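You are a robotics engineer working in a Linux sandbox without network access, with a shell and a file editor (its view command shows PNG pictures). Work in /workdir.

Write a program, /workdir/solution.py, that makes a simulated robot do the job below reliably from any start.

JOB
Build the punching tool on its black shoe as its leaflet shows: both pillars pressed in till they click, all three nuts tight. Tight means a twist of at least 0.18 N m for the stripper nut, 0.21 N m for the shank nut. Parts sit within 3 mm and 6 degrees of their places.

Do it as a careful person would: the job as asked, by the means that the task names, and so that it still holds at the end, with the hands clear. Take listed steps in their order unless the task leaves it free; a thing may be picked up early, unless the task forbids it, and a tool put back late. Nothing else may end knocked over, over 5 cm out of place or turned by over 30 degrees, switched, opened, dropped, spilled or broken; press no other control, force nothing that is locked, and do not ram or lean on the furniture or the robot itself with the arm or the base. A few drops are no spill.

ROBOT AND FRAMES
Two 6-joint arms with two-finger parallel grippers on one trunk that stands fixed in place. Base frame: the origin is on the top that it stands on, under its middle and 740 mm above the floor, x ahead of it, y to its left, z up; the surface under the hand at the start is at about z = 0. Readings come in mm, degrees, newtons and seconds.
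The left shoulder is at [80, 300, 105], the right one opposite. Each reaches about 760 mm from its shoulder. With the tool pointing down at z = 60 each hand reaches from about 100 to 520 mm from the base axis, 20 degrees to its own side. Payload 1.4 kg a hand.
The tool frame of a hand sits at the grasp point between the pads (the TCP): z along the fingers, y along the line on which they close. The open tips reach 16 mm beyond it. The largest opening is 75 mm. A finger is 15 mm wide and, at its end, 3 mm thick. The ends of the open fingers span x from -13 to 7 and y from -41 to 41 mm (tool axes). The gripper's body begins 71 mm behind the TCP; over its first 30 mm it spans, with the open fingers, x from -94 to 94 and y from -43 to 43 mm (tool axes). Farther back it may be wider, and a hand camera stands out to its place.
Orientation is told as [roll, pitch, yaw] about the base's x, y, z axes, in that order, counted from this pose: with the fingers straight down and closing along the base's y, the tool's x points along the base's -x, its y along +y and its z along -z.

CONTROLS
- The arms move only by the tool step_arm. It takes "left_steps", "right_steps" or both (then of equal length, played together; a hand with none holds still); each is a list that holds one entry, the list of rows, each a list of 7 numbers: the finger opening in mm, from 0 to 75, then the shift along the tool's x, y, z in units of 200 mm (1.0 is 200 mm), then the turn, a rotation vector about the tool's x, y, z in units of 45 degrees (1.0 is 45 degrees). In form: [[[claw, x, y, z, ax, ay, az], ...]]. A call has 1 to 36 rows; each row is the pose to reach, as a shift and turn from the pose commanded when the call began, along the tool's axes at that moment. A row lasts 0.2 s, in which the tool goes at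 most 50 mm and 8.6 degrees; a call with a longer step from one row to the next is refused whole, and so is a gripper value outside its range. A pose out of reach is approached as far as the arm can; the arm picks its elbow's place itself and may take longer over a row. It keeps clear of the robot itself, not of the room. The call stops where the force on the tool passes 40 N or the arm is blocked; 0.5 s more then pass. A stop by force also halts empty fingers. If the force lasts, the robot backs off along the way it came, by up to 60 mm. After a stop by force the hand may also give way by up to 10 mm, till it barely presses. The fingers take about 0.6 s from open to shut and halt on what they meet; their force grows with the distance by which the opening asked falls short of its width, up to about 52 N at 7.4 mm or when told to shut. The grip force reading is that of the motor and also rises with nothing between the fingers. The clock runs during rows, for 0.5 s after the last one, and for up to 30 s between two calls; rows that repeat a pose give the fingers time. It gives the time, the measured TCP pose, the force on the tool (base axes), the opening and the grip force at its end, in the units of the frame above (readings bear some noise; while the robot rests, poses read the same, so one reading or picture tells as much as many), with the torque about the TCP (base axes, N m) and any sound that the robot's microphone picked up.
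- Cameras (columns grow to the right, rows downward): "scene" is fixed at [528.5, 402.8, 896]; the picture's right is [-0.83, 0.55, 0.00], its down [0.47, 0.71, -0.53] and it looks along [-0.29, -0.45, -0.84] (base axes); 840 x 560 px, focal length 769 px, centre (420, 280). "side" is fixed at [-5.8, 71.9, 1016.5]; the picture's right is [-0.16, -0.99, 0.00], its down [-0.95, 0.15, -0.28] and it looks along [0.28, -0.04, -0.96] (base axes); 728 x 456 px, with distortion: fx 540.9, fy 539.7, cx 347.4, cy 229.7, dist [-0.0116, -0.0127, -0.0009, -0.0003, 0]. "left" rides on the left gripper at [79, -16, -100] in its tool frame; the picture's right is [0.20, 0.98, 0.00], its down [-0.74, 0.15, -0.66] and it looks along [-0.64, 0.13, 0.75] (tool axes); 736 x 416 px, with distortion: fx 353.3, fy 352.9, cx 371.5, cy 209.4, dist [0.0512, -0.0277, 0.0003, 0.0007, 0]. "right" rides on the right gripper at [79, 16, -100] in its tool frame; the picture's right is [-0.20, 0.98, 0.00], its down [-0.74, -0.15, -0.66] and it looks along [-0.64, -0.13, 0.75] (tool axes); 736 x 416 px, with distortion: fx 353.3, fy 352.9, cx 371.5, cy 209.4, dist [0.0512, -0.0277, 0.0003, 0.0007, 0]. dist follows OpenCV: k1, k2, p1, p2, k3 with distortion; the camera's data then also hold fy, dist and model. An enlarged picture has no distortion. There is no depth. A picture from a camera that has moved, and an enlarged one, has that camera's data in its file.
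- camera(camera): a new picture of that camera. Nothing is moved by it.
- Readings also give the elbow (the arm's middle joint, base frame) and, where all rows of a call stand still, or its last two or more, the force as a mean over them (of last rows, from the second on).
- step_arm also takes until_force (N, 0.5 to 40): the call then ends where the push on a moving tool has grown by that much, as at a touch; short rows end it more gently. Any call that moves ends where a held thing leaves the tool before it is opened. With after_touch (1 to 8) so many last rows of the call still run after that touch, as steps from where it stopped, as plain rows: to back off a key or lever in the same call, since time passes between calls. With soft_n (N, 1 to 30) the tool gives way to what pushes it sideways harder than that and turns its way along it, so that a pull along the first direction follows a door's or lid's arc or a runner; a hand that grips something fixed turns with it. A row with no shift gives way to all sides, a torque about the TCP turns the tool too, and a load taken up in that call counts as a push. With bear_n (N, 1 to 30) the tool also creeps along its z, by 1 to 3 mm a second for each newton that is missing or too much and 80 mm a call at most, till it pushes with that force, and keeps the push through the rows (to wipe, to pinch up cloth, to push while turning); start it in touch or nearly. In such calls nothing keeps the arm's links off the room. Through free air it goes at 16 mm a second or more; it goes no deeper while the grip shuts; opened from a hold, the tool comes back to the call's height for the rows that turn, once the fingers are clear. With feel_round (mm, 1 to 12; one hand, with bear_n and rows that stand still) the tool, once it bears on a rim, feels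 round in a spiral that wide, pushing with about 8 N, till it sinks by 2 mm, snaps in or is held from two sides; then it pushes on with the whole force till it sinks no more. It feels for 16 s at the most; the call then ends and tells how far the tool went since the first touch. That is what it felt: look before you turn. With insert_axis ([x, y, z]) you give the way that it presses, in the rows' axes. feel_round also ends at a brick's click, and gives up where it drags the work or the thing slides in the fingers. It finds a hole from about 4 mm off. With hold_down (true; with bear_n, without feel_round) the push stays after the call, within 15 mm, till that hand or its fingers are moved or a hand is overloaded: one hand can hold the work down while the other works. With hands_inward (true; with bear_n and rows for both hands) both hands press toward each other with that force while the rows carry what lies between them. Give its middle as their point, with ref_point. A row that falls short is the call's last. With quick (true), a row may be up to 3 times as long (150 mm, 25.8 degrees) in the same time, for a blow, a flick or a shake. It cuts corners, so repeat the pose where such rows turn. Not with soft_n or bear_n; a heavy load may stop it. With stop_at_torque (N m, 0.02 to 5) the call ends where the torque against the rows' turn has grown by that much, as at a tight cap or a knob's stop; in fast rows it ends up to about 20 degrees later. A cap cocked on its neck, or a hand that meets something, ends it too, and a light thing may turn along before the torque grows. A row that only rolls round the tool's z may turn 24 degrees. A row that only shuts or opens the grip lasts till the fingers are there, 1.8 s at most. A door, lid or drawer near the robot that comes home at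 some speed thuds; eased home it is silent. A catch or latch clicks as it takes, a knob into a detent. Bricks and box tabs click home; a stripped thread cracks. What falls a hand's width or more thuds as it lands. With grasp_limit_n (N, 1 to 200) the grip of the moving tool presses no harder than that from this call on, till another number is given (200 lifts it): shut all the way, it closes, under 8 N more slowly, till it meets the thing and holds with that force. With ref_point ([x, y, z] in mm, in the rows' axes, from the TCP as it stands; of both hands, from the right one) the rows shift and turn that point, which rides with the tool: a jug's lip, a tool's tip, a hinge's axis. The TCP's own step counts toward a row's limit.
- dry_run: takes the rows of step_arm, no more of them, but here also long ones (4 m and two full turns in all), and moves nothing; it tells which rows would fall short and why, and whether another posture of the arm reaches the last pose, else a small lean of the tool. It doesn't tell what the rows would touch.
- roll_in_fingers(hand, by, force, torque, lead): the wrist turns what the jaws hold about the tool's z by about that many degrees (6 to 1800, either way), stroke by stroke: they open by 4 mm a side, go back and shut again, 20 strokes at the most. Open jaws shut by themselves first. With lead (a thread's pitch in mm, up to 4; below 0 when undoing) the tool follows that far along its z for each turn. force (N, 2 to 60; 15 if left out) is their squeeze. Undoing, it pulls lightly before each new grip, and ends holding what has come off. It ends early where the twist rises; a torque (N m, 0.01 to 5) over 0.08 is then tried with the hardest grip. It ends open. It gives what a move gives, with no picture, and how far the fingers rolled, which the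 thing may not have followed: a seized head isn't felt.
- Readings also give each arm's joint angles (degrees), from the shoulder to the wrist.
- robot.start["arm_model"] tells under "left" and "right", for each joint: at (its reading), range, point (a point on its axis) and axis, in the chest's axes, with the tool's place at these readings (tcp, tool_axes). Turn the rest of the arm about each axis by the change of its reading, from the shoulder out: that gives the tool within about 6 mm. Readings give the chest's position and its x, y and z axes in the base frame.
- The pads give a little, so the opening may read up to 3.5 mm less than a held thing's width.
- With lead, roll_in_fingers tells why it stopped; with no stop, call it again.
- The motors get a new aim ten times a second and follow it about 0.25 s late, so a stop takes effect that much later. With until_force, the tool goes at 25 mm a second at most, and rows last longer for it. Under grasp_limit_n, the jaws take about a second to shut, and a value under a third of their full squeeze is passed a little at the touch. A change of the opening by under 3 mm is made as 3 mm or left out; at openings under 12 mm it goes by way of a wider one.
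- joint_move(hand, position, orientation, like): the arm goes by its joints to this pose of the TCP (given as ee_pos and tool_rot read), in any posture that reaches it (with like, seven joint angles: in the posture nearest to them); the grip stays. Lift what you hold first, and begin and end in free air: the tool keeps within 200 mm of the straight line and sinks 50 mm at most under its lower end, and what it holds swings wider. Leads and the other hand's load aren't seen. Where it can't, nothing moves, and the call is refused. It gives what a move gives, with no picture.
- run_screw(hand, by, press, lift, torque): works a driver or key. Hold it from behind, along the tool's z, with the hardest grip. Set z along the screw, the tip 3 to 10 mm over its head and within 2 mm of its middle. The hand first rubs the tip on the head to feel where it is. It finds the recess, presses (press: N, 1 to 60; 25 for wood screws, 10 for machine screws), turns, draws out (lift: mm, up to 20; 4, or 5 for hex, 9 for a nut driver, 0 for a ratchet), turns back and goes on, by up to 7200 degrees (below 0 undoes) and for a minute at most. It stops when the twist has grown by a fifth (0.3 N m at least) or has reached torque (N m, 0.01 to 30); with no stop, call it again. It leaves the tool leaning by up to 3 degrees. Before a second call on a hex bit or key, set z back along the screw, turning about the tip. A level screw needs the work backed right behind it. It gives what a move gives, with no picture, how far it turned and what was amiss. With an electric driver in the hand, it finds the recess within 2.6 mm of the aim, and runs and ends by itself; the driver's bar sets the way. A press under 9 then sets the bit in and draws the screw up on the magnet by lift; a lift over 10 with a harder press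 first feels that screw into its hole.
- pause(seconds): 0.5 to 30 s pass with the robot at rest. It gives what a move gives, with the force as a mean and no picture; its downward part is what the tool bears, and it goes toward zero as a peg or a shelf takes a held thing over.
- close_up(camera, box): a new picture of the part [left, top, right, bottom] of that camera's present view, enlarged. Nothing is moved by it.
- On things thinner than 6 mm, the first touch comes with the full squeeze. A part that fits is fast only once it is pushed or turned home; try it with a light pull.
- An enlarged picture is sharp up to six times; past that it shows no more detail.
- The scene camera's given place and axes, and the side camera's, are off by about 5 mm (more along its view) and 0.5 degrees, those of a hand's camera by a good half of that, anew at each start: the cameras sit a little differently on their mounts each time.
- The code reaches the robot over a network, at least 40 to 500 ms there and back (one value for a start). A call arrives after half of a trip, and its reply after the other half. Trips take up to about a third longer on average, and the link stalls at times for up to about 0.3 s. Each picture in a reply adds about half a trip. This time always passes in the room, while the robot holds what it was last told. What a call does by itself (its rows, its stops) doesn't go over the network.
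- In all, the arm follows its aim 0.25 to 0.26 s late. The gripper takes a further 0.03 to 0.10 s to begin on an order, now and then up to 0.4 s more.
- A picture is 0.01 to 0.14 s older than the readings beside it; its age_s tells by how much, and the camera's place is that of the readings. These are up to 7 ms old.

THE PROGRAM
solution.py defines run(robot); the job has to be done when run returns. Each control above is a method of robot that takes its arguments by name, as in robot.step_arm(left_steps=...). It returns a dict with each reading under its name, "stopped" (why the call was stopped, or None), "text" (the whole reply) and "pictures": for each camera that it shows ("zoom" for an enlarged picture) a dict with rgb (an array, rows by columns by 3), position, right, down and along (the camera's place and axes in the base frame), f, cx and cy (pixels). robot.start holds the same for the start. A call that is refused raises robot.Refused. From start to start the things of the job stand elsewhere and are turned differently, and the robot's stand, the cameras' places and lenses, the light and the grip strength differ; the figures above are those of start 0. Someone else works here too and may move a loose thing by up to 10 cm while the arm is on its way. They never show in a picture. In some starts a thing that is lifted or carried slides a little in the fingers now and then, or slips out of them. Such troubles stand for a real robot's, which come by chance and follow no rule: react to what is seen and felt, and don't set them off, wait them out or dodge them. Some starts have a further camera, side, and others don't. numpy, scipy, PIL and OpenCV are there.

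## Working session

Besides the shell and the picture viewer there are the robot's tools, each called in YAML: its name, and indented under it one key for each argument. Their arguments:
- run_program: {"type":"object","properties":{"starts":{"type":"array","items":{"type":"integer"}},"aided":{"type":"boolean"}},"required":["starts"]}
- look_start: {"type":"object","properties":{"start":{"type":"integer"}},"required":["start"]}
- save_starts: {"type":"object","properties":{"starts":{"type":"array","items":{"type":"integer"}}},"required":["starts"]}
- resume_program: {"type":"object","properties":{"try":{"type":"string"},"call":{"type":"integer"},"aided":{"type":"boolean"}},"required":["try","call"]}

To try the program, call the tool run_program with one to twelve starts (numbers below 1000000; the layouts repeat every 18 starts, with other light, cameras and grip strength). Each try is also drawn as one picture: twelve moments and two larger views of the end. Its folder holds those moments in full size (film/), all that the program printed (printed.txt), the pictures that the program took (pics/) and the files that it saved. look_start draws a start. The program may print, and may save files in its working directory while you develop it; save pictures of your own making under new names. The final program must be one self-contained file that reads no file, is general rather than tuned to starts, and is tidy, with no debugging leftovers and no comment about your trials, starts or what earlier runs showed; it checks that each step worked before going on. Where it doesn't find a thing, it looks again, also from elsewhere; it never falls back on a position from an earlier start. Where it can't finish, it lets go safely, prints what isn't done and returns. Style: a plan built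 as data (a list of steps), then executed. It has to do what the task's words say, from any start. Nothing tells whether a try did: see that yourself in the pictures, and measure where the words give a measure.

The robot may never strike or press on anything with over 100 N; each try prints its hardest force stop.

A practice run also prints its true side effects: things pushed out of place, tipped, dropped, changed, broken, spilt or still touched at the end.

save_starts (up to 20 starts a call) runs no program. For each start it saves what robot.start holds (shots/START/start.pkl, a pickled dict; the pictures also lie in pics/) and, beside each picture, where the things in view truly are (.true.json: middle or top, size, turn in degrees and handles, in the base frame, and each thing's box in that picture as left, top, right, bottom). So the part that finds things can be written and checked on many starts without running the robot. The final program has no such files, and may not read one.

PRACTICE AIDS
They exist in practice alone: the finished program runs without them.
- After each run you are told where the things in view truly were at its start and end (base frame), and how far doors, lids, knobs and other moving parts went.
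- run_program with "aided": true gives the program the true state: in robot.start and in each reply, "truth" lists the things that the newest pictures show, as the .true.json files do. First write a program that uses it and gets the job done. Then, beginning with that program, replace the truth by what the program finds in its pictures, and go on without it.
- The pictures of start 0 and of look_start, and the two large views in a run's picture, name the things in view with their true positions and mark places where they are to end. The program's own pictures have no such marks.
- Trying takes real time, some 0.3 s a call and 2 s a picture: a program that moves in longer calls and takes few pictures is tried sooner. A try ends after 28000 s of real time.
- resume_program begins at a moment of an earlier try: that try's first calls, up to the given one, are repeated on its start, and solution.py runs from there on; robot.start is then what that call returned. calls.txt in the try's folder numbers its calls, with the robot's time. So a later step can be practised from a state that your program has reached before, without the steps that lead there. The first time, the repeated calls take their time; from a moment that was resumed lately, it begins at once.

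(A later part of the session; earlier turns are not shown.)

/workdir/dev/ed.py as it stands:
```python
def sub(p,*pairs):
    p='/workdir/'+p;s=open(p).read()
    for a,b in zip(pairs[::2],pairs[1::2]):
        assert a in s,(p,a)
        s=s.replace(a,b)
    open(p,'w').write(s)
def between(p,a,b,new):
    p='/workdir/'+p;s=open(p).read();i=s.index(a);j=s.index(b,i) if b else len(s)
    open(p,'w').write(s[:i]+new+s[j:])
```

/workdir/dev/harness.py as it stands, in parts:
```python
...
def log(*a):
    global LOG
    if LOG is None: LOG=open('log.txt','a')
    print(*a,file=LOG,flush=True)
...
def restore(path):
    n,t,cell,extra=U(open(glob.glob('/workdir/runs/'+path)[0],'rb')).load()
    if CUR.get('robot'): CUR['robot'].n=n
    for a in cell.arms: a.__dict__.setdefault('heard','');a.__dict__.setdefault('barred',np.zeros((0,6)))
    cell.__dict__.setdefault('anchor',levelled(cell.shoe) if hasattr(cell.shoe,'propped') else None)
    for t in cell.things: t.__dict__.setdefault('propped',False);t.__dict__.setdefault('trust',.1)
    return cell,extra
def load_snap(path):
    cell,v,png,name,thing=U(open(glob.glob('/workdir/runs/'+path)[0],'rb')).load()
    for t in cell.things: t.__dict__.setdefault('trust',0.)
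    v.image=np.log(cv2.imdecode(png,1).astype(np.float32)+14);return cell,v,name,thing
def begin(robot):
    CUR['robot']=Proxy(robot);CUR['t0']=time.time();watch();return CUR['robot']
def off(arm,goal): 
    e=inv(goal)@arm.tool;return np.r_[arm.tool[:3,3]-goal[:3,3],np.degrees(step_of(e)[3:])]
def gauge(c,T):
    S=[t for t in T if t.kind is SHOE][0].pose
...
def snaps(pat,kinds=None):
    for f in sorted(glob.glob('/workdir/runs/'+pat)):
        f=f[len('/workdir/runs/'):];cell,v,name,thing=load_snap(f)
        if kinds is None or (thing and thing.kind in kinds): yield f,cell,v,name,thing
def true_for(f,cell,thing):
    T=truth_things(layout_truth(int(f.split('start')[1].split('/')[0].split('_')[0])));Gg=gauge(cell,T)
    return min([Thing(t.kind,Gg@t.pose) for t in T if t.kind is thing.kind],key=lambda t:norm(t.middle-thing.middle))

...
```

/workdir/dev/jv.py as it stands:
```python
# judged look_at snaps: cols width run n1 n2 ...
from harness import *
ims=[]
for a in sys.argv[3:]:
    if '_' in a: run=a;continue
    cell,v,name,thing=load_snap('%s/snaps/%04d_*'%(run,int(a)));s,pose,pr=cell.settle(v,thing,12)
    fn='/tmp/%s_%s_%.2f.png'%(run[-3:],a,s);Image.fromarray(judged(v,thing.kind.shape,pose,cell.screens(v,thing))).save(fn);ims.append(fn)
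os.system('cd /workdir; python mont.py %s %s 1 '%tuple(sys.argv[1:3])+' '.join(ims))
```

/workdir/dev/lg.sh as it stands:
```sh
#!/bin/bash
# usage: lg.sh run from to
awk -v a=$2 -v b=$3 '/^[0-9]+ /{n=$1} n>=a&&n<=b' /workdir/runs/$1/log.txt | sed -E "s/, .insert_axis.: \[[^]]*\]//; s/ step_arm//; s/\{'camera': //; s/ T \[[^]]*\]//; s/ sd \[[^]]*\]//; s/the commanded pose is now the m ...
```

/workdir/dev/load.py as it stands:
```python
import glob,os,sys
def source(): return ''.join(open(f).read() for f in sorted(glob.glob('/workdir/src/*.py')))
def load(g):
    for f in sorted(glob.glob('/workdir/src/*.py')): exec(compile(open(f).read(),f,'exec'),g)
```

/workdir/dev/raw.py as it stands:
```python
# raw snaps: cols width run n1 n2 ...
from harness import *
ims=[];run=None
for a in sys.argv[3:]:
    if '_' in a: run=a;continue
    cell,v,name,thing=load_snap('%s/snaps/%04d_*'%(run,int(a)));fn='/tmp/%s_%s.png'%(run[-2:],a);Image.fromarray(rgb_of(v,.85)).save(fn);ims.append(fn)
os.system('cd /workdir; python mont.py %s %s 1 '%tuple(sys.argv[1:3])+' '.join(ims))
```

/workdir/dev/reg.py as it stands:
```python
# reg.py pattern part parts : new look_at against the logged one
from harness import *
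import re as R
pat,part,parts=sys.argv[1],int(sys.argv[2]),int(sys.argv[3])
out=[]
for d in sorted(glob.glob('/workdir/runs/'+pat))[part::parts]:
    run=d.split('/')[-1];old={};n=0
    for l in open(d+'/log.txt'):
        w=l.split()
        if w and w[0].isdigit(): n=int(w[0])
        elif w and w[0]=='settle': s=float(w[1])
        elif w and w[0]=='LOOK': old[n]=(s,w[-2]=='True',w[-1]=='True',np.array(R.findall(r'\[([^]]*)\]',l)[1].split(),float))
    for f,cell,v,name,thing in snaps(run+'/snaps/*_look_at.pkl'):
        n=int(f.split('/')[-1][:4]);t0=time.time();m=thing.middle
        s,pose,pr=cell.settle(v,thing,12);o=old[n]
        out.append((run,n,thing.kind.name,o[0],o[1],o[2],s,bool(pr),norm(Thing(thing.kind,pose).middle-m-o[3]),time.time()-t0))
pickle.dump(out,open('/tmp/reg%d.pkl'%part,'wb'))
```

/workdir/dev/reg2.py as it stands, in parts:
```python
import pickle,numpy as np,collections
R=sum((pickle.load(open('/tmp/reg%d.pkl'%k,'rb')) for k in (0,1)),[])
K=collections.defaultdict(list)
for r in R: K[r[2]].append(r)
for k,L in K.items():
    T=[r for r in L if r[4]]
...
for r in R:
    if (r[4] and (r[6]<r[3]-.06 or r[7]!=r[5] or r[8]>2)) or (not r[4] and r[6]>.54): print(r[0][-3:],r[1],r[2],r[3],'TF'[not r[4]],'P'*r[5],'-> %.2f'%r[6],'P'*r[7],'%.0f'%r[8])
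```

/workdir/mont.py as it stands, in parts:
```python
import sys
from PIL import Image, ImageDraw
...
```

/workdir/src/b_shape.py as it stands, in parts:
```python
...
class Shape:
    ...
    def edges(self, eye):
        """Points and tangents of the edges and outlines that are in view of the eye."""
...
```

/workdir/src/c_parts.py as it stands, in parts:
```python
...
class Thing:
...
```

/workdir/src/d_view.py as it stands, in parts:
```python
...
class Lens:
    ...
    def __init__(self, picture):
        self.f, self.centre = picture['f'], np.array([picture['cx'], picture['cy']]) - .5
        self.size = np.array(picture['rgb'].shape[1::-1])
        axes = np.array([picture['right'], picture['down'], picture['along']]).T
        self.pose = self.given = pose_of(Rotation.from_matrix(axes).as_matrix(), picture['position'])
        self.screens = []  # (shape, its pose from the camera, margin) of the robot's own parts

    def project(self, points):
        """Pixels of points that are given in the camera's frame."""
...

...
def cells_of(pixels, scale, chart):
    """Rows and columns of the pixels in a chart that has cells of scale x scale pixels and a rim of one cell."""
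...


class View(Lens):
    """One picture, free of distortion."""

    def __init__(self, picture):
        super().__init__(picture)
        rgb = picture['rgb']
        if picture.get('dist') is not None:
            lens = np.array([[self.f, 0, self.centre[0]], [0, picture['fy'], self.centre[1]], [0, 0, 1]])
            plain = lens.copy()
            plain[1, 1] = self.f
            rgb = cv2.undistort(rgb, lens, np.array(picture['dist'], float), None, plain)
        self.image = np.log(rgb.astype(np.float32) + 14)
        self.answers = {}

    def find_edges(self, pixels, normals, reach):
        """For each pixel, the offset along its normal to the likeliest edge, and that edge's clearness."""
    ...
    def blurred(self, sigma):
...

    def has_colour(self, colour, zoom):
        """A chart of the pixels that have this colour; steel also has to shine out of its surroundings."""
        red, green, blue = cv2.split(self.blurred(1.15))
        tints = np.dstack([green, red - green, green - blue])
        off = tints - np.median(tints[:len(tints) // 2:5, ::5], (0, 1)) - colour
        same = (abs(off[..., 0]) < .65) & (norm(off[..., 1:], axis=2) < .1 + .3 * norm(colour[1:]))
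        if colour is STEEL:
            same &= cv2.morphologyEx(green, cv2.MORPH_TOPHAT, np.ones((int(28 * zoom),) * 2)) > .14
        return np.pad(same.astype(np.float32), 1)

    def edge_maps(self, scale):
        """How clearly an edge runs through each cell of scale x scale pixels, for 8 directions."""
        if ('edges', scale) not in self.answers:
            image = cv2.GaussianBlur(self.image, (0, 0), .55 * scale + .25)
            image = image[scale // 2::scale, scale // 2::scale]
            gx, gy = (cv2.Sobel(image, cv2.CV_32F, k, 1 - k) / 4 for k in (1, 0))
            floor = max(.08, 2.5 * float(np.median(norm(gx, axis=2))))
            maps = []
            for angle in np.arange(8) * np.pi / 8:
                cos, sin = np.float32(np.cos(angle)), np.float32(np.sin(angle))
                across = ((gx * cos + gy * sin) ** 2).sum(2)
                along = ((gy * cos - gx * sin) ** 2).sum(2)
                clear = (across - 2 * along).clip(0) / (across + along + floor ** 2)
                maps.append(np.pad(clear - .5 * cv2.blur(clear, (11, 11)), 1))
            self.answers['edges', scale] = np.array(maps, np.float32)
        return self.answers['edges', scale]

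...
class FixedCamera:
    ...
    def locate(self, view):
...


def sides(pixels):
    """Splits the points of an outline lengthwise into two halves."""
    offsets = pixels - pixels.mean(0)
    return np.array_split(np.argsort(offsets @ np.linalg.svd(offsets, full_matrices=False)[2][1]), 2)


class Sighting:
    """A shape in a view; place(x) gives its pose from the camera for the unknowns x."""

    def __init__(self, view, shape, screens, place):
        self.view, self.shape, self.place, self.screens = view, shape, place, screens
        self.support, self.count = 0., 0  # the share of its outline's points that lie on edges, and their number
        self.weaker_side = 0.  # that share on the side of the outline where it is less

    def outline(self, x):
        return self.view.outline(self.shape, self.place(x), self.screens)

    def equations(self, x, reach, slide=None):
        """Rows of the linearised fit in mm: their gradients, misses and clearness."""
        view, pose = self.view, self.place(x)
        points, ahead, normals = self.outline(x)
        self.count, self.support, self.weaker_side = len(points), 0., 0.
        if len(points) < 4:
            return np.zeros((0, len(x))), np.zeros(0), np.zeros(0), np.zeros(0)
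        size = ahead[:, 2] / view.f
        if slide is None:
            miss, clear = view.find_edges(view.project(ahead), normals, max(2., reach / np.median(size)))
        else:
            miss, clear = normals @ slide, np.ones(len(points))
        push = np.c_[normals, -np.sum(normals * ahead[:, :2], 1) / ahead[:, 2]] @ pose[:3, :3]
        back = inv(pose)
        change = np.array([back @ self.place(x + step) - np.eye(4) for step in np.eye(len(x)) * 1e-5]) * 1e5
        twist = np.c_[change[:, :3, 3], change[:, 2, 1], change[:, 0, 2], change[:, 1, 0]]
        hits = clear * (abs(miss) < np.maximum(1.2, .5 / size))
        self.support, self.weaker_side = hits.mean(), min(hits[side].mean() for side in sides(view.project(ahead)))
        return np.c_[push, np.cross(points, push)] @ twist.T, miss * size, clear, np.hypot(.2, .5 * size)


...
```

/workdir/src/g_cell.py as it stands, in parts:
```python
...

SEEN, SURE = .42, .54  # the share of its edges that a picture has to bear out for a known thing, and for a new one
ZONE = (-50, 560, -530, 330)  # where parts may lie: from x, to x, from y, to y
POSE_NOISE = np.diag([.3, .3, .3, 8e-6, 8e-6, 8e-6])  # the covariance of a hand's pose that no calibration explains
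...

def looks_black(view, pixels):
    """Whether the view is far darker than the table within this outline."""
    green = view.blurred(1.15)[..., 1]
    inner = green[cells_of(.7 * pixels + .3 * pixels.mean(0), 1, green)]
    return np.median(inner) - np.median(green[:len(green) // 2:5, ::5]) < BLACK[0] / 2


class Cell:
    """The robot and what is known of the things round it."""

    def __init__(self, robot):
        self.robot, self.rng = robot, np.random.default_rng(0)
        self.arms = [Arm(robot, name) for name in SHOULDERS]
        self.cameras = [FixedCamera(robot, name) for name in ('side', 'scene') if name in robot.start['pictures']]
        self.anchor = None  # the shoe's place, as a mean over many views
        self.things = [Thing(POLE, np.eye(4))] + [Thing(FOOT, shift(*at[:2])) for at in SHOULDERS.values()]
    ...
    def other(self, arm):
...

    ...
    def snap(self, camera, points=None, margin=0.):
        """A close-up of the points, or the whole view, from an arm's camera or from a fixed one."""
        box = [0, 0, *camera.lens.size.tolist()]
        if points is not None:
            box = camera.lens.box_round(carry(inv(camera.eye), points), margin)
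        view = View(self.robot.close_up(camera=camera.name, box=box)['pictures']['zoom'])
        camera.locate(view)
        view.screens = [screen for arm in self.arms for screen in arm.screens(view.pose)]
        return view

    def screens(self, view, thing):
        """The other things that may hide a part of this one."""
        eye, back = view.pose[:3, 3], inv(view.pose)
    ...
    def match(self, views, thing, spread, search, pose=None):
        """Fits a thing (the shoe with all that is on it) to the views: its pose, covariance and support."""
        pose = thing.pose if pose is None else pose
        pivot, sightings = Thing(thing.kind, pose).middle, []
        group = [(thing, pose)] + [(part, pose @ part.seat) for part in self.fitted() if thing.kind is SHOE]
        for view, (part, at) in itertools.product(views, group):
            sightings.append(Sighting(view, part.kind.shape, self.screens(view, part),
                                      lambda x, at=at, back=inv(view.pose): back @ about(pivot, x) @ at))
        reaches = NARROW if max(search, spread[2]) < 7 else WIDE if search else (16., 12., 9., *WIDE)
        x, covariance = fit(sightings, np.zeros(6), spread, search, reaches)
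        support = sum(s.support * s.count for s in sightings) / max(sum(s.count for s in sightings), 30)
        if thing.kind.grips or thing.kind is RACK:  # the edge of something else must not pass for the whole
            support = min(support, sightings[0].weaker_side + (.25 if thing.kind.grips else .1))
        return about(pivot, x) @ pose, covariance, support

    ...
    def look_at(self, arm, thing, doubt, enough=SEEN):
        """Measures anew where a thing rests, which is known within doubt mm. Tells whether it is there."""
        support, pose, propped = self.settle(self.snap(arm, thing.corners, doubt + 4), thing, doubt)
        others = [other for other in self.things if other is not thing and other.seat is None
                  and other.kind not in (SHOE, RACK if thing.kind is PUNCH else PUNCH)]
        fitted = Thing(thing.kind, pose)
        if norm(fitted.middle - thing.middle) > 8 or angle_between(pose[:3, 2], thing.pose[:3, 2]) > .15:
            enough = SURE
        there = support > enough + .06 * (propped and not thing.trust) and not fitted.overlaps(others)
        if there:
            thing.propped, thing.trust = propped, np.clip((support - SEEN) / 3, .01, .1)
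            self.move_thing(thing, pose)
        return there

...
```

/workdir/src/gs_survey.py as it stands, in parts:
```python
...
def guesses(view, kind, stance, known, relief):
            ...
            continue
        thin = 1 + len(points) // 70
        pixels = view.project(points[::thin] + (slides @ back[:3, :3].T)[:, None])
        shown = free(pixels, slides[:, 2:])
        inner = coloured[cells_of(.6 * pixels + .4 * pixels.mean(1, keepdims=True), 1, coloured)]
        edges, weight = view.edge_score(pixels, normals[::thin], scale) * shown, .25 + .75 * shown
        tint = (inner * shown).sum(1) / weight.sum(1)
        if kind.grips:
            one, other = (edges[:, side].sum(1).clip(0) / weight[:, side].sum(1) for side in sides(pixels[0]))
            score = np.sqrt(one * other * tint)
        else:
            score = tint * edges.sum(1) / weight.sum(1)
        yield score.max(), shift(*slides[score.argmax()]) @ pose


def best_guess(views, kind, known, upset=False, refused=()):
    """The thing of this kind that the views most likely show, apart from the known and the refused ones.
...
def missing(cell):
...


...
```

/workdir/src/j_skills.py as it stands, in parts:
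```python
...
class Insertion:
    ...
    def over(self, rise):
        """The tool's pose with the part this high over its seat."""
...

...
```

View /workdir/pics/m.png

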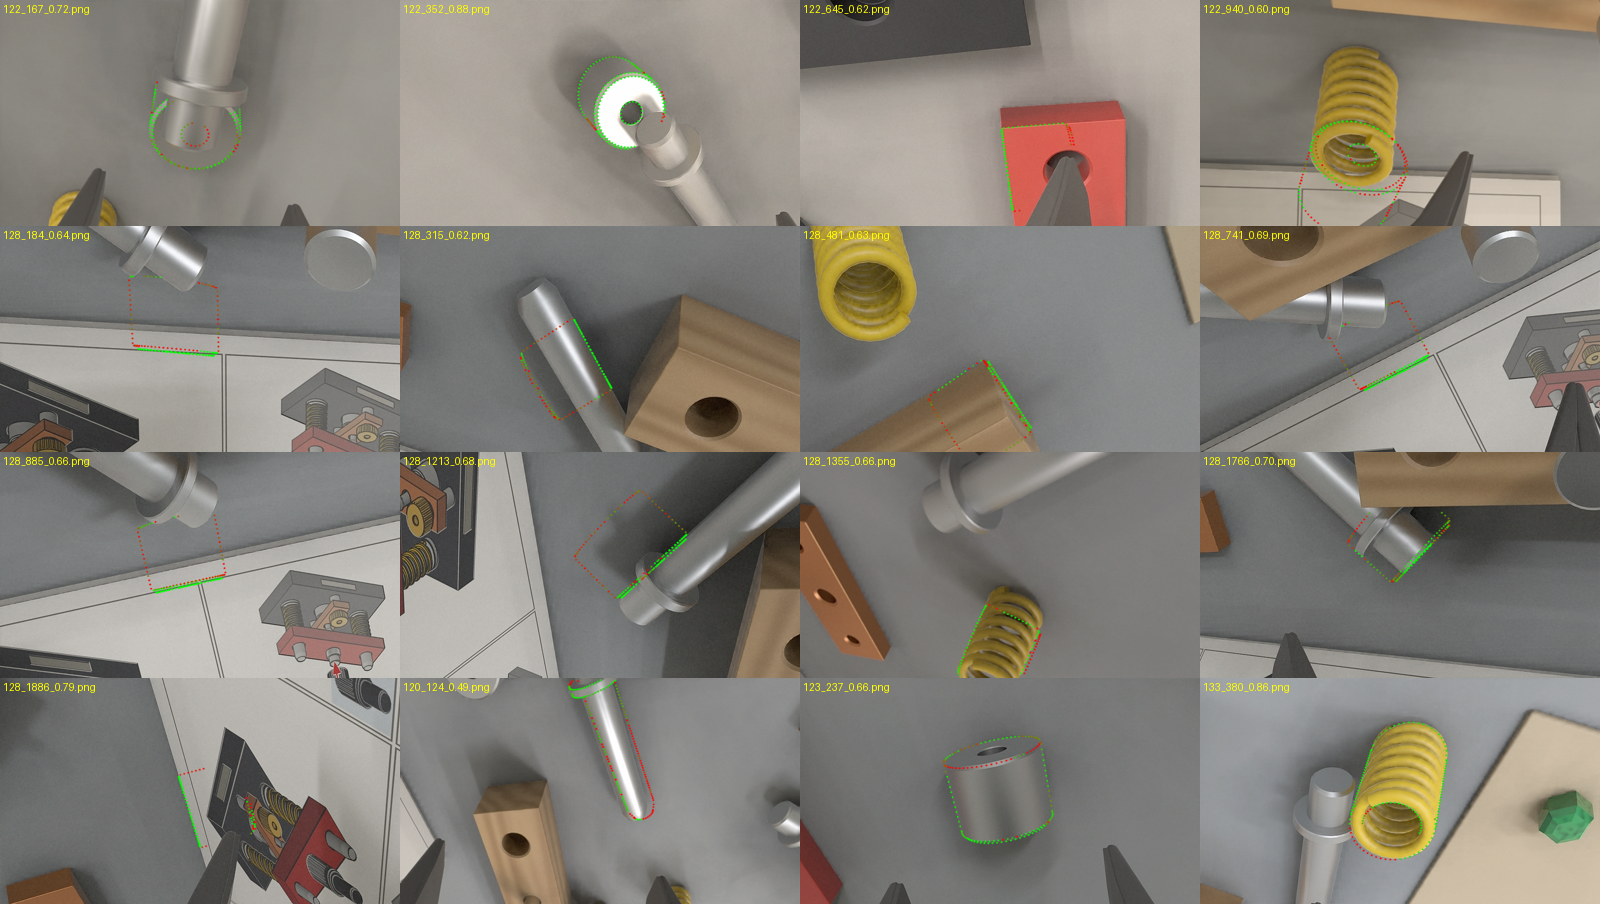

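```bash
cd /workdir; cat > /tmp/e.py <<'E'
from ed import *
between('src/d_view.py','def sides(pixels):','class Sighting:','''def sides(pixels):
    """Which points of an outline lie in its left, its right, its front and its rear half."""
    offsets = pixels - pixels.mean(0)
    along, across = np.linalg.svd(offsets, full_matrices=False)[2] @ offsets.T
    return [sign * (2 * way - way.min() - way.max()) >= 0 for way in (across, along) for sign in (-1, 1)]


''')
sub('src/d_view.py','# that share on the side of the outline where it is less','# that share in the half of the outline where it is least')
sub('src/gs_survey.py','''            one, other = (edges[:, side].sum(1).clip(0) / weight[:, side].sum(1) for side in sides(pixels[0]))
            score = np.sqrt(one * other * tint)
''','''            left, right, front, rear = (edges[:, side].sum(1).clip(0) / weight[:, side].sum(1)
                                        for side in sides(pixels[0]))
            score = np.sqrt(np.minimum(left * right, front * rear) * tint)
''')
sub('src/g_cell.py','''        others = [other for other in self.things if other is not thing and other.seat is None
                  and other.kind not in (SHOE, RACK if thing.kind is PUNCH else PUNCH)]
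''','''        others = [other for other in self.things if other is not thing and other.seat is None
                  and other.kind not in (SHOE, RACK if thing.kind is PUNCH else PUNCH)
                  and (support < PLAIN or other.kind is thing.kind or not other.kind.grips)]
''','''SEEN, SURE = .42, .54  # the share of its edges that a picture has to bear out for a known thing, and for a new one
''','''# The share of its edges that a picture has to bear out: for a known thing, a new one, and one in another's place.
SEEN, SURE, PLAIN = .42, .54, .78
''')
E
dev/py /tmp/e.py; sed -i "s/if (r\[4\] and (r\[6\]<r\[3\]-.06 or r\[7\]!=r\[5\] or r\[8\]>2)) or (not r\[4\] and r\[6\]>.54)/if (r[4] and (r[6]<min(r[3]-.06,.65))) or (not r[4] and r[6]>.54+.06*r[7] and (r[2]!='stripper nut'))/" dev/reg2.py
(dev/py /workdir/dev/reg.py '05[46]*' 0 2 & dev/py /workdir/dev/reg.py '05[46]*' 1 2; wait); dev/py /workdir/dev/reg2.py
```

```text
shank nut 47 45 old 0.91 new 0.91 min 0.72 time 0.6 max 1.0
punch plate 75 42 old 0.75 new 0.75 min 0.44 time 0.5 max 1.1
stripper nut 134 75 old 0.84 new 0.83 min 0.63 time 1.6 max 3.1
stripper bar 68 41 old 0.78 new 0.81 min 0.54 time 0.4 max 0.7
pillar 134 106 old 0.80 new 0.81 min 0.49 time 0.6 max 0.9
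spring 78 73 old 0.77 new 0.77 min 0.25 time 1.1 max 2.1
die 506 94 old 0.76 new 0.75 min 0.35 time 0.7 max 1.1
rack 47 44 old 0.75 new 0.74 min 0.58 time 0.3 max 0.4
punch 49 39 old 0.88 new 0.88 min 0.76 time 0.2 max 0.4
120 124 pillar 0.83 T  -> 0.49  2
120 537 pillar 0.39 F  -> 0.74  2
122 167 die 0.72 F  -> 0.72  1
122 172 die 0.94 F  -> 0.95  1
122 175 die 0.92 F  -> 0.92  1
122 352 die 0.88 F  -> 0.88  14
122 355 die 0.91 F  -> 0.91  14
122 451 die 0.55 T  -> 0.35  20
122 576 die 0.92 F  -> 0.92  16
122 579 die 0.87 F  -> 0.87  15
122 645 die 0.35 F  -> 0.62 P 25
122 880 die 0.79 T  -> 0.35  21
122 883 die 0.81 T  -> 0.54  4
122 888 die 0.72 F  -> 0.57  11
122 930 die 0.81 T  -> 0.41  22
122 934 spring 0.8 F  -> 0.80  1
122 937 die 0.81 F  -> 0.59  7
122 1031 die 0.73 T  -> 0.60  0
122 1096 pillar 0.34 F P -> 0.75 P 1
124 123 pillar 0.44 F  -> 0.80  2
124 226 die 0.4 F  -> 0.74  1
124 625 spring 0.82 T  -> 0.25  16
128 184 die 0.39 F  -> 0.62 P 10
128 315 die 0.33 F  -> 0.62 P 20
128 500 die 0.66 F  -> 0.54  18
128 885 die 0.36 F  -> 0.63 P 12
128 891 die 0.62 F  -> 0.67 P 44
128 935 die 0.34 F  -> 0.60 P 14
128 1072 die 0.62 T  -> 0.55  3
128 1263 die 0.56 T  -> 0.46  14
128 1355 die 0.39 F  -> 0.66 P 34
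128 1401 die 0.59 T  -> 0.48  5
128 1482 die 0.53 F  -> 0.62 P 38
128 1513 die 0.52 F  -> 0.64  5
128 1516 die 0.57 F  -> 0.60  0
128 1655 die 0.62 F  -> 0.59  9
128 1658 die 0.54 F  -> 0.66  9
128 1683 die 0.6 F  -> 0.63  8
128 1766 die 0.7 F  -> 0.68  11
128 1783 die 0.46 F  -> 0.54  6
128 1789 die 0.64 F  -> 0.64  11
128 1792 die 0.6 F  -> 0.59  15
128 1811 die 0.57 T  -> 0.45  6
128 1839 die 0.49 F  -> 0.54  5
128 1845 die 0.62 T  -> 0.46  5
128 1852 die 0.39 F  -> 0.62 P 19
128 1855 die 0.53 F  -> 0.56  17
128 1874 die 0.58 F  -> 0.58  10
128 1880 die 0.59 F  -> 0.54  10
128 1886 die 0.78 F  -> 0.79  10
128 1956 die 0.57 F  -> 0.55  8
128 1963 die 0.66 F  -> 0.60  7
128 1966 die 0.63 F  -> 0.67  9
128 1969 die 0.45 F  -> 0.60 P 21
128 2064 die 0.59 T  -> 0.35  6
101 144 pillar 0.43 F  -> 0.70  3
121 497 spring 0.7 T  -> 0.60  3
123 243 die 0.41 F  -> 0.68  1
123 246 die 0.48 F  -> 0.70  2
123 574 stripper nut 1.0 T  -> 0.63  2
133 380 spring 0.86 F  -> 0.86  2
133 384 spring 0.81 F  -> 0.81  1
133 387 spring 0.82 F  -> 0.82  3
133 455 stripper bar 0.54 F  -> 0.55  17
```

```bash
cd /workdir; cat > /tmp/e.py <<'E'
from ed import *
sub('src/d_view.py','''        self.support, self.count = 0., 0  # the share of its outline's points that lie on edges, and their number
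        self.weaker_side = 0.  # that share in the half of the outline where it is least
''','''        self.support, self.count = 0., 0  # the share of its outline's points that lie on edges, and their number
        self.hits = self.places = None  # for each point, how well it does, and where it is across the view in mm

    @property
    def weakest_side(self):
        """The support in the half of the outline where it is least; edges that fall together count once."""
        if not self.support:
            return 0.
        weights = 1 / KDTree(self.places).query_ball_point(self.places, 1.3, return_length=True)
        return min(np.average(self.hits[side], weights=weights[side]) for side in sides(self.places))
''','''        self.count, self.support, self.weaker_side = len(points), 0., 0.
''','''        self.count, self.support = len(points), 0.
''','''        hits = clear * (abs(miss) < np.maximum(1.2, .5 / size))
        self.support, self.weaker_side = hits.mean(), min(hits[side].mean() for side in sides(view.project(ahead)))
''','''        self.hits, self.places = clear * (abs(miss) < np.maximum(1.2, .5 / size)), view.project(ahead) * size.mean()
        self.support = self.hits.mean()
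''')
sub('src/g_cell.py','weaker_side','weakest_side')
between('src/g_cell.py','def looks_black','class Cell:','''def unlike_steel(view, pixels):
    """Whether the view within this outline is far darker than the table, or plainly coloured."""
    tints = view.tints()
    off = np.median(tints[cells_of(.7 * pixels + .3 * pixels.mean(0), 1, tints)], 0)
    return off[0] < BLACK[0] / 2 or norm(off[1:]) > norm(WOOD[1:]) / 2


''')
sub('src/g_cell.py','looks_black(view','unlike_steel(view')
between('src/d_view.py','    def has_colour','    def edge_maps','''    def tints(self):
        """The colour of each pixel."""
        if 'tints' not in self.answers:
            red, green, blue = cv2.split(self.blurred(1.15))
            tints = np.dstack([green, red - green, green - blue])
            self.answers['tints'] = tints - np.median(tints[:len(tints) // 2:5, ::5], (0, 1))
        return self.answers['tints']

    def has_colour(self, colour, zoom):
        """A chart of the pixels that have this colour; steel also has to shine out of its surroundings."""
        off = self.tints() - np.float32(colour)
        same = (abs(off[..., 0]) < .65) & (norm(off[..., 1:], axis=2) < .1 + .3 * norm(colour[1:]))
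        if colour is STEEL:
            same &= cv2.morphologyEx(off[..., 0], cv2.MORPH_TOPHAT, np.ones((int(28 * zoom),) * 2)) > .14
        return np.pad(same.astype(np.float32), 1)

''')
E
dev/py /tmp/e.py
(dev/py /workdir/dev/reg.py '05[46]*' 0 2 & dev/py /workdir/dev/reg.py '05[46]*' 1 2; wait); dev/py /workdir/dev/reg2.py
```

```text
shank nut 47 45 old 0.91 new 0.91 min 0.72 time 0.6 max 1.0
punch plate 75 42 old 0.75 new 0.75 min 0.44 time 0.5 max 1.1
stripper nut 134 75 old 0.84 new 0.83 min 0.63 time 1.5 max 2.9
stripper bar 68 41 old 0.78 new 0.81 min 0.54 time 0.3 max 0.7
pillar 134 106 old 0.80 new 0.81 min 0.48 time 0.6 max 0.9
spring 78 73 old 0.77 new 0.76 min 0.25 time 1.1 max 2.0
die 506 94 old 0.76 new 0.74 min 0.35 time 0.7 max 1.1
rack 47 44 old 0.75 new 0.75 min 0.58 time 0.3 max 0.3
punch 49 39 old 0.88 new 0.81 min 0.58 time 0.2 max 0.3
120 124 pillar 0.83 T  -> 0.48  2
120 454 punch 0.83 T  -> 0.63  0
120 537 pillar 0.39 F  -> 0.74  2
120 1007 punch 0.83 T  -> 0.63  0
122 167 die 0.72 F  -> 0.72  1
122 172 die 0.94 F  -> 0.95  1
122 175 die 0.92 F  -> 0.92  1
122 352 die 0.88 F  -> 0.88  14
122 355 die 0.91 F  -> 0.91  14
122 451 die 0.55 T  -> 0.35  20
122 576 die 0.92 F  -> 0.92  16
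122 579 die 0.87 F  -> 0.87  15
122 645 die 0.35 F  -> 0.62 P 25
122 880 die 0.79 T  -> 0.35  21
122 883 die 0.81 T  -> 0.39  3
122 930 die 0.81 T  -> 0.38  23
122 933 die 0.92 T  -> 0.55  0
122 934 spring 0.8 F  -> 0.80  1
122 1092 punch 0.82 T  -> 0.62  0
122 1096 pillar 0.34 F P -> 0.75 P 1
124 123 pillar 0.44 F  -> 0.80  2
124 226 die 0.4 F  -> 0.74  1
124 625 spring 0.82 T  -> 0.25  16
128 184 die 0.39 F  -> 0.60 P 10
128 315 die 0.33 F  -> 0.62 P 20
128 475 die 0.75 F  -> 0.55  16
128 500 die 0.66 F  -> 0.54  18
128 1072 die 0.62 T  -> 0.55  3
128 1263 die 0.56 T  -> 0.48  14
128 1401 die 0.59 T  -> 0.50  5
128 1417 die 0.52 T  -> 0.36  13
128 1460 die 0.6 T  -> 0.38  1
128 1464 die 0.6 T  -> 0.40  0
128 1469 die 0.54 T  -> 0.38  8
128 1474 die 0.55 T  -> 0.41  1
128 1513 die 0.52 F  -> 0.64  5
128 1516 die 0.57 F  -> 0.60  0
128 1658 die 0.54 F  -> 0.66  9
128 1683 die 0.6 F  -> 0.55  8
128 1766 die 0.7 F  -> 0.69  11
128 1783 die 0.46 F  -> 0.54  6
128 1789 die 0.64 F  -> 0.64  11
128 1792 die 0.6 F  -> 0.59  15
128 1811 die 0.57 T  -> 0.46  6
128 1839 die 0.49 F  -> 0.54  5
128 1845 die 0.62 T  -> 0.46  5
128 1855 die 0.53 F  -> 0.56  17
128 1874 die 0.58 F  -> 0.58  10
128 1880 die 0.59 F  -> 0.54  10
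128 1886 die 0.78 F  -> 0.71  10
128 1963 die 0.66 F  -> 0.61  14
128 1966 die 0.63 F  -> 0.66  9
128 1969 die 0.45 F  -> 0.60 P 21
128 2064 die 0.59 T  -> 0.35  6
101 144 pillar 0.43 F  -> 0.70  3
121 497 spring 0.7 T  -> 0.60  3
123 243 die 0.41 F  -> 0.68  1
123 246 die 0.48 F  -> 0.70  2
123 320 punch 0.79 T  -> 0.58  0
123 574 stripper nut 1.0 T  -> 0.63  2
133 380 spring 0.86 F  -> 0.86  2
133 384 spring 0.81 F  -> 0.81  1
133 387 spring 0.82 F  -> 0.82  3
133 455 stripper bar 0.54 F  -> 0.57  17
```

```bash
cd /workdir; cat > /tmp/e.py <<'E'
from ed import *
between('src/g_cell.py','def unlike_steel','class Cell:','''def unlike_steel(view, pixels):
    """Whether the view within this outline is mostly far darker than the table, or coloured nearly all over."""
    tints = view.tints()[cells_of(.7 * pixels + .3 * pixels.mean(0), 1, view.image)]
    return np.median(tints[:, 0]) < BLACK[0] / 2 or np.quantile(norm(tints[:, 1:], axis=1), .15) > norm(WOOD) / 2


''')
E
dev/py /tmp/e.py; dev/py /workdir/dev/jv.py 4 400 056_start122 645 1092 056_start128 184 315 1513 1658 1766 1886 1966 056_start123 320 574 056_start120 454
```

```text
(no output)
```

View /workdir/pics/m.png

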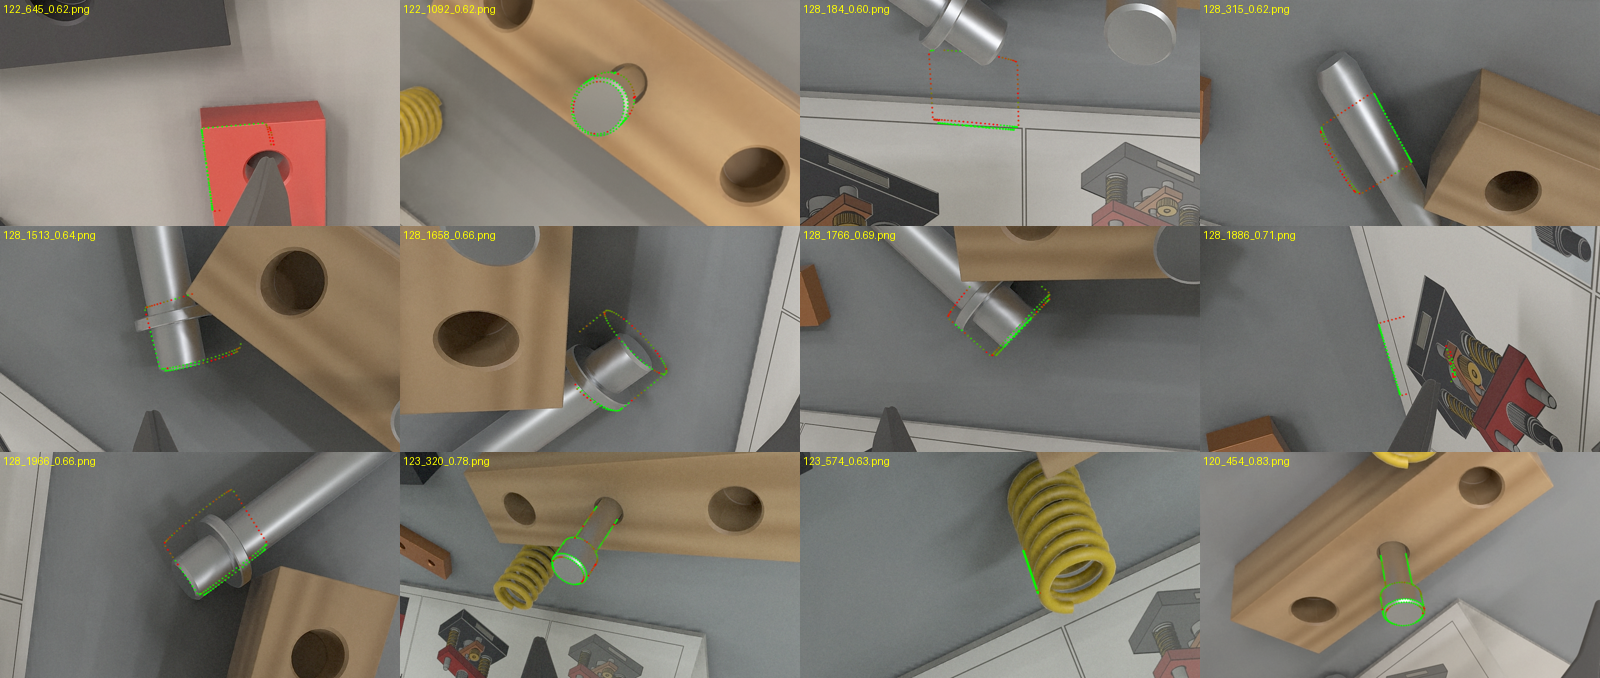

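```bash
cd /workdir; cat > /tmp/t.py <<'E'
from harness import *
for run in ('056_start122','056_start128','054_start101','054_start103'):
    D=collections.defaultdict(list)
    for f,cell,v,name,thing in itertools.islice(snaps(run+'/snaps/0[0-4]*.pkl'),110):
        r,g,b=cv2.split(v.image);t=np.dstack([g,r-g,g-b]);D[name,'scan' in f].append(np.median(t[:len(t)//2:5,::5],(0,1)))
    for k,L in sorted(D.items()):
        if len(L)>2: print(run[-3:],k,len(L),*np.percentile(L,[10,50,90],axis=0).T)
E
dev/py /tmp/t.py
```

```text
122 ('left', False) 24 [4.56 4.76 4.91] [0.03 0.04 0.05] [0.06 0.07 0.09]
122 ('left', True) 15 [4.83 4.87 5.04] [0.03 0.03 0.04] [0.07 0.07 0.08]
122 ('right', False) 44 [4.74 4.97 5.09] [0.05 0.05 0.06] [0.06 0.07 0.08]
122 ('right', True) 23 [4.97 5.03 5.09] [0.05 0.05 0.06] [0.07 0.08 0.08]
128 ('left', False) 37 [4.45 4.6  4.74] [-0.02 -0.01  0.02] [0.   0.02 0.04]
128 ('left', True) 19 [4.57 4.67 4.77] [-0.03 -0.01  0.  ] [0.   0.01 0.02]
128 ('right', False) 25 [4.34 4.55 4.64] [0.02 0.02 0.02] [0.02 0.03 0.04]
128 ('right', True) 25 [4.54 4.61 4.68] [0.02 0.02 0.02] [0.02 0.03 0.04]
101 ('left', False) 25 [4.71 4.86 4.94] [0.02 0.03 0.04] [0.05 0.06 0.07]
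101 ('left', True) 8 [4.88 4.96 5.01] [0.02 0.02 0.04] [0.05 0.06 0.07]
101 ('right', False) 44 [4.19 4.7  4.79] [0.04 0.04 0.05] [0.03 0.04 0.06]
101 ('right', True) 8 [4.71 4.73 4.8 ] [0.04 0.04 0.05] [0.05 0.05 0.07]
103 ('left', False) 19 [4.59 4.7  4.8 ] [-0.03 -0.03 -0.02] [0.02 0.03 0.04]
103 ('left', True) 17 [4.76 4.81 4.95] [-0.03 -0.02 -0.01] [0.03 0.04 0.05]
103 ('right', False) 44 [4.05 4.6  4.74] [-0.04 -0.04 -0.03] [0.   0.02 0.03]
103 ('right', True) 15 [4.64 4.7  4.79] [-0.04 -0.04 -0.03] [0.02 0.03 0.04]
```

```bash
cd /workdir; cat > /tmp/e.py <<'E'
from ed import *
between('src/d_view.py','    def tints(self):','    def has_colour','''    def tints(self):
        """The colour of each pixel."""
        return self.blurred(1.15) @ TINTS - self.grey

''')
sub('src/d_view.py','''        self.answers = {}

    def find_edges''','''        self.grey = np.median(self.image[:len(rgb) // 2:5, ::5] @ TINTS, (0, 1))  # the table's colour
        self.answers = {}

    def find_edges''','''class View(Lens):''','''TINTS = np.float32([[0, 1, 0], [1, -1, 1], [0, 0, -1]])  # from red, green and blue to brightness, redness, yellowness


class View(Lens):''','''        self.screens = []  # (shape, its pose from the camera, margin) of the robot's own parts
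''','''        self.screens = []  # (shape, its pose from the camera, margin) of the robot's own parts
        self.greys = []  # the table's colour in the wide views so far
''')
sub('src/g_cell.py','''        camera.locate(view)
''','''        camera.locate(view)
        if points is None:
            camera.lens.greys.append(view.grey)
        else:
            view.grey = np.median(camera.lens.greys, 0)
''')
sub('dev/harness.py','''    v.image=np.log(cv2.imdecode(png,1).astype(np.float32)+14);return cell,v,name,thing
''','''    v.image=np.log(cv2.imdecode(png,1).astype(np.float32)+14)
    if 'grey' not in v.__dict__: v.grey=np.median(v.image[:len(v.image)//2:5,::5]@TINTS,(0,1)) if 'scan' in path or name not in SHOULDERS else np.median(greys_of(path.split('/')[0],name),0)
    return cell,v,name,thing
@functools.cache
def greys_of(run,name): return [s[2].grey for s in itertools.islice(snaps(run+'/snaps/*_scan.pkl'),20) if s[3]==name]
''',"""a.__dict__.setdefault('heard','');""","""a.__dict__.setdefault('heard','');hasattr(a.lens,'greys') or setattr(a.lens,'greys',list(greys_of(path.split('/')[0],a.name)));""")
E
dev/py /tmp/e.py
(dev/py /workdir/dev/reg.py '05[46]*' 0 2 & dev/py /workdir/dev/reg.py '05[46]*' 1 2; wait); dev/py /workdir/dev/reg2.py | grep -v '^12[28] .* die'
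```

```text
shank nut 47 45 old 0.91 new 0.91 min 0.72 time 0.6 max 0.9
punch plate 75 42 old 0.75 new 0.75 min 0.44 time 0.4 max 1.1
stripper nut 134 75 old 0.84 new 0.83 min 0.63 time 1.5 max 2.9
stripper bar 68 41 old 0.78 new 0.81 min 0.54 time 0.3 max 0.6
pillar 134 106 old 0.80 new 0.81 min 0.48 time 0.6 max 0.9
spring 78 73 old 0.77 new 0.77 min 0.25 time 1.1 max 2.1
die 506 94 old 0.76 new 0.73 min 0.35 time 0.7 max 1.0
rack 47 44 old 0.75 new 0.75 min 0.58 time 0.3 max 0.4
punch 49 39 old 0.88 new 0.88 min 0.76 time 0.2 max 0.3
120 124 pillar 0.83 T  -> 0.48  2
120 537 pillar 0.39 F  -> 0.74  2
122 934 spring 0.8 F  -> 0.80  1
122 1096 pillar 0.34 F P -> 0.75 P 1
124 123 pillar 0.44 F  -> 0.80  2
124 226 die 0.4 F  -> 0.74  1
124 625 spring 0.82 T  -> 0.25  16
101 144 pillar 0.43 F  -> 0.70  3
121 497 spring 0.7 T  -> 0.60  3
123 243 die 0.41 F  -> 0.68  1
123 246 die 0.48 F  -> 0.70  2
123 574 stripper nut 1.0 T  -> 0.63  2
133 380 spring 0.86 F  -> 0.85  2
133 384 spring 0.81 F  -> 0.81  1
133 387 spring 0.82 F  -> 0.82  3
133 455 stripper bar 0.54 F  -> 0.57  17
```

```bash
cd /workdir; cat > dev/firsts.py <<'E'
# firsts.py pattern part parts: first guesses against the truth
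from harness import *
pat,part,parts=sys.argv[1],int(sys.argv[2]),int(sys.argv[3])
for d in sorted(glob.glob('/workdir/runs/'+pat))[part::parts]:
    run=d.split('/')[-1];views=[]
    for f,cell,v,name,thing in snaps(run+'/snaps/*.pkl'):
        if 'look_at' in f: break
        if 'scan' in f: views.append(v)
    def wrong(L): return ['%s %d'%(t.kind.name,e) for t in L for e in [norm(true_for(f,cell,t).middle-t.middle)] if e>12]
    old=[t for t in cell.things if t.kind in STOCK];cell.things=[t for t in cell.things if t not in old];new=[];t0=time.time()
    fences=[Thing(k,p) for k,p in cell.fences.items() if k in (WALL,NEXT_JOB)]
    for kind in missing(cell):
        t=kind is not PUNCH and best_guess(views,kind,cell.things+fences)
        if t: new.append(t);cell.things.append(t)
    print(run,len(old),wrong(old),'->',len(new),wrong(new),'%.0fs'%(time.time()-t0),flush=True)
E
(dev/py /workdir/dev/firsts.py '05[346]*' 0 2 & dev/py /workdir/dev/firsts.py '05[346]*' 1 2; wait)
```

```text
053_start87 12 [] -> 11 [] 34s
053_start84 12 [] -> 11 [] 39s
053_start91 12 [] -> 11 [] 35s
053_start90 12 [] -> 11 [] 39s
053_start92 12 [] -> 11 [] 34s
053_start93 12 [] -> 11 [] 51s
053_start95 12 ['pillar 131', 'die 256'] -> 11 ['pillar 78'] 44s
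053_start97 12 ['rack 180', 'punch 180'] -> 11 ['rack 180'] 43s
054_start100 12 [] -> 11 [] 32s
054_start101 12 [] -> 11 [] 48s
054_start102 12 [] -> 11 [] 35s
054_start103 12 [] -> 11 [] 44s
054_start105 12 [] -> 11 ['pillar 19'] 41s
054_start108 12 ['pillar 131'] -> 11 ['pillar 131'] 43s
054_start109 12 ['shank nut 253'] -> 11 [] 39s
056_start120 11 [] -> 11 [] 37s
054_start111 12 ['rack 184', 'punch 184'] -> 11 ['rack 184'] 55s
056_start122 11 [] -> 11 ['pillar 14'] 39s
056_start121 11 [] -> 11 [] 46s
056_start124 11 [] -> 11 [] 45s
056_start123 11 ['pillar 278', 'pillar 345'] -> 11 ['pillar 278', 'pillar 345'] 55s
056_start128 11 [] -> 11 [] 43s
056_start125 11 [] -> 11 [] 48s
056_start133 11 ['pillar 83'] -> 11 ['pillar 129'] 47s
```

```bash
cd /workdir; dev/lg.sh 056_start121 293 322 150 | grep -v "^   fit" | cut -c1-130; ls runs/056_start121/snaps | sed -n '/029/,/033/p' | tr '\n' ' '; dev/py /workdir/dev/raw.py 2 600 056_start121 305 321
```

```text
293 close_up 'right', 'box': [149, 0, 593, 251]}
   settle 0.54
LOOK stripper bar [ 417.12 -270.35    5.02] [4.3  3.   0.11] True False
294 close_up 'right', 'box': [329, 18, 637, 192]}
   settle 0.92
LOOK shank nut [ 437.42 -226.19   14.7 ] [-1.77  1.87  0.18] True False
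296 right t 351.2 rows 6  [426.5, -259.8, 17.0] [1.6, -2.4, -28.9] F [0.5, -0.4, 1.3] w 33.7 0.0  
297 right t 352.2 rows 1 {'grasp_limit_n': 200} [426.1, -260.1, 17.2] [1.5, -2.4, -28.8] F [-0.3, 0.0, 0.2] w 25.5 58.0  
299 right t 353.4 rows 3  [427.5, -260.6, 57.7] [1.6, -2.6, -28.8] F [-1.4, 0.5, -2.6] w 25.5 58.1  
300 close_up 'right', 'box': [138, 15, 594, 273]}
302 right t 355.6 rows 7  [341.7, -191.9, 89.2] [1.1, -2.3, -0.6] F [5.0, 1.8, -0.4] w 25.5 58.0  
304 close_up 'right', 'box': [118, 0, 608, 277]}
306 right t 357.2 rows 2  [345.3, -193.7, 82.1] [1.4, -3.4, -0.2] F [4.5, 2.0, -0.8] w 25.5 58.2  
307 close_up 'right', 'box': [117, 0, 614, 281]}
309 right t 358.4 rows 1  [342.5, -191.4, 78.2] [0.8, -3.2, 0.3] F [2.2, 0.4, -3.2] w 25.5 57.6  
   AT [-0.3 -0.3 23.9] follow
310 right t 360.0 rows 5  [343.1, -192.0, 71.0] [1.0, -3.2, 0.1] F [-0.6, 0.4, -1.2] w 25.5 58.3  
   AT [-0.6 -0.5 16.7] feel_in
311 right t 362.7 rows 11 {'bear_n': 4} [344.9, -191.3, 68.7] [1.2, -3.7, 0.1] F [1.2, 0.7, 4.0] w 25.5 57.8  
   AT [-2.6 -0.9 14.3] sink
312 joint_move right t 363.5 rows 0  [344.7, -191.3, 69.1] [1.1, -3.7, 0.1] F [1.4, 0.9, 0.7] w 25.5 57.4  
313 right t 370.9 rows 34  [347.8, -192.5, 62.4] [0.6, -4.0, 0.2] F [0.6, -0.4, -2.0] w 25.5 58.0  
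   AT [-5.4 -0.1  8. ] circle
314 right t 373.0 rows 8 {'bear_n': 4} [348.3, -192.7, 58.4] [0.6, -4.4, 0.2] F [1.4, 0.0, 2.5] w 25.5 57.8  
   AT [-5.9  0.2  3.9] sink
315 joint_move right t 373.8 rows 0  [348.8, -193.5, 58.5] [0.5, -4.5, 0.1] F [0.1, 0.4, -0.2] w 25.5 58.6  
316 right t 381.4 rows 35  [346.9, -193.1, 52.0] [0.5, -3.8, 0.1] F [-0.8, -1.2, -2.2] w 25.5 57.8  
   AT [-4.3  0.6 -2.3] circle
317 joint_move right t 382.1 rows 0  [347.7, -193.3, 50.7] [0.4, -4.0, 0.0] F [-3.9, -0.5, -2.0] w 25.5 58.5  
318 right t 383.1 rows 1  [347.8, -193.0, 50.8] [0.5, -4.1, 0.0] F [0.7, -0.2, -1.0] w 35.7 0.1  
320 right t 384.9 rows 6  [346.9, -192.9, 100.1] [0.4, -3.9, 0.1] F [0.4, 0.0, -1.3] w 35.7 0.1  
321 close_up 'right', 'box': [185, 0, 548, 205]}
   doubts []
SEAT stripper bar True True
ck 321 4 t 384.9 real 535
STEP 4 put on the first stripper nut
LEG stripper nut right tilt 15 cost 1.9 seat 1s
322 right t 387.0 rows 1  [347.3, -192.7, 100.2] [0.5, -3.9, 0.0] F [-0.3, -0.9, -1.4] w 44.5 0.0  
0293_look_at.pkl 0294_look_at.pkl 0300_take.pkl 0304_look.pkl 0307_look.pkl 0321_check_seat.pkl 0325_look_at.pkl 0331_take.pkl 1029_scan.pkl 1034_scan.pkl 1037_scan.pkl 1040_scan.pkl 1043_scan.pkl 1046_scan.pkl 1049_scan.pkl 1054_scan.pkl 1057_scan.pkl 1060_scan.pkl 1063_scan.pkl 1066_scan.pkl 1071_look_at.pkl 1074_look_at.pkl 1077_scan.pkl 1084_scan.pkl 1087_scan.pkl 1090_scan.pkl 1095_scan.pkl 1098_scan.pkl 1101_scan.pkl 1104_scan.pkl 1107_scan.pkl 1110_scan.pkl 1115_scan.pkl 1118_scan.pkl 1121_scan.pkl 1124_scan.pkl 1127_scan.pkl 1130_scan.pkl 1135_scan.pkl 1138_scan.pkl 1141_scan.pkl 1144_scan.pkl 1149_scan.pkl 1152_scan.pkl 1155_scan.pkl 1158_scan.pkl 1163_scan.pkl 1166_scan.pkl 1169_scan.pkl 1172_scan.pkl 1175_scan.pkl 1178_scan.pkl 1183_scan.pkl 1186_scan.pkl 1189_scan.pkl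 1192_scan.pkl 1195_scan.pkl 1198_scan.pkl 1201_look_at.pkl 1204_look_at.pkl 1209_scan.pkl 1216_scan.pkl 1219_scan.pkl 1222_scan.pkl 1227_scan.pkl 1230_scan.pkl 1233_scan.pkl 1236_scan.pkl 1239_scan.pkl 1242_scan.pkl 1245_scan.pkl 1250_scan.pkl 1253_scan.pkl 1256_scan.pkl 1259_scan.pkl 1262_scan.pkl 1265_scan.pkl 1270_look_at.pkl 1273_look_at.pkl 1276_look_at.pkl 1279_look_at.pkl 1284_look_at.pkl 1287_look_at.pkl 1292_scan.pkl 1295_scan.pkl 1300_scan.pkl 1303_scan.pkl 1306_scan.pkl 1309_scan.pkl 1314_scan.pkl 1317_scan.pkl 1320_scan.pkl 1323_scan.pkl 1326_scan.pkl 1329_scan.pkl 1334_scan.pkl 1337_scan.pkl 1340_scan.pkl 1343_scan.pkl 1346_scan.pkl 1349_scan.pkl 1354_scan.pkl 1359_scan.pkl Traceback (most recent call last):
  File "/workdir/dev/raw.py", line 6, in <module>
    cell,v,name,thing=load_snap('%s/snaps/%04d_*'%(run,int(a)));fn='/tmp/%s_%s.png'%(run[-2:],a);Image.fromarray(rgb_of(v,.85)).save(fn);ims.append(fn)
                      ~~~~~~~~~^^^^^^^^^^^^^^^^^^^^^^^^^^^^^^^^
  File "/workdir/dev/harness.py", line 123, in load_snap
    cell,v,png,name,thing=U(open(glob.glob('/workdir/runs/'+path)[0],'rb')).load()
                                 ~~~~~~~~~~~~~~~~~~~~~~~~~~~~~~~~^^^
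IndexError: list index out of range
```

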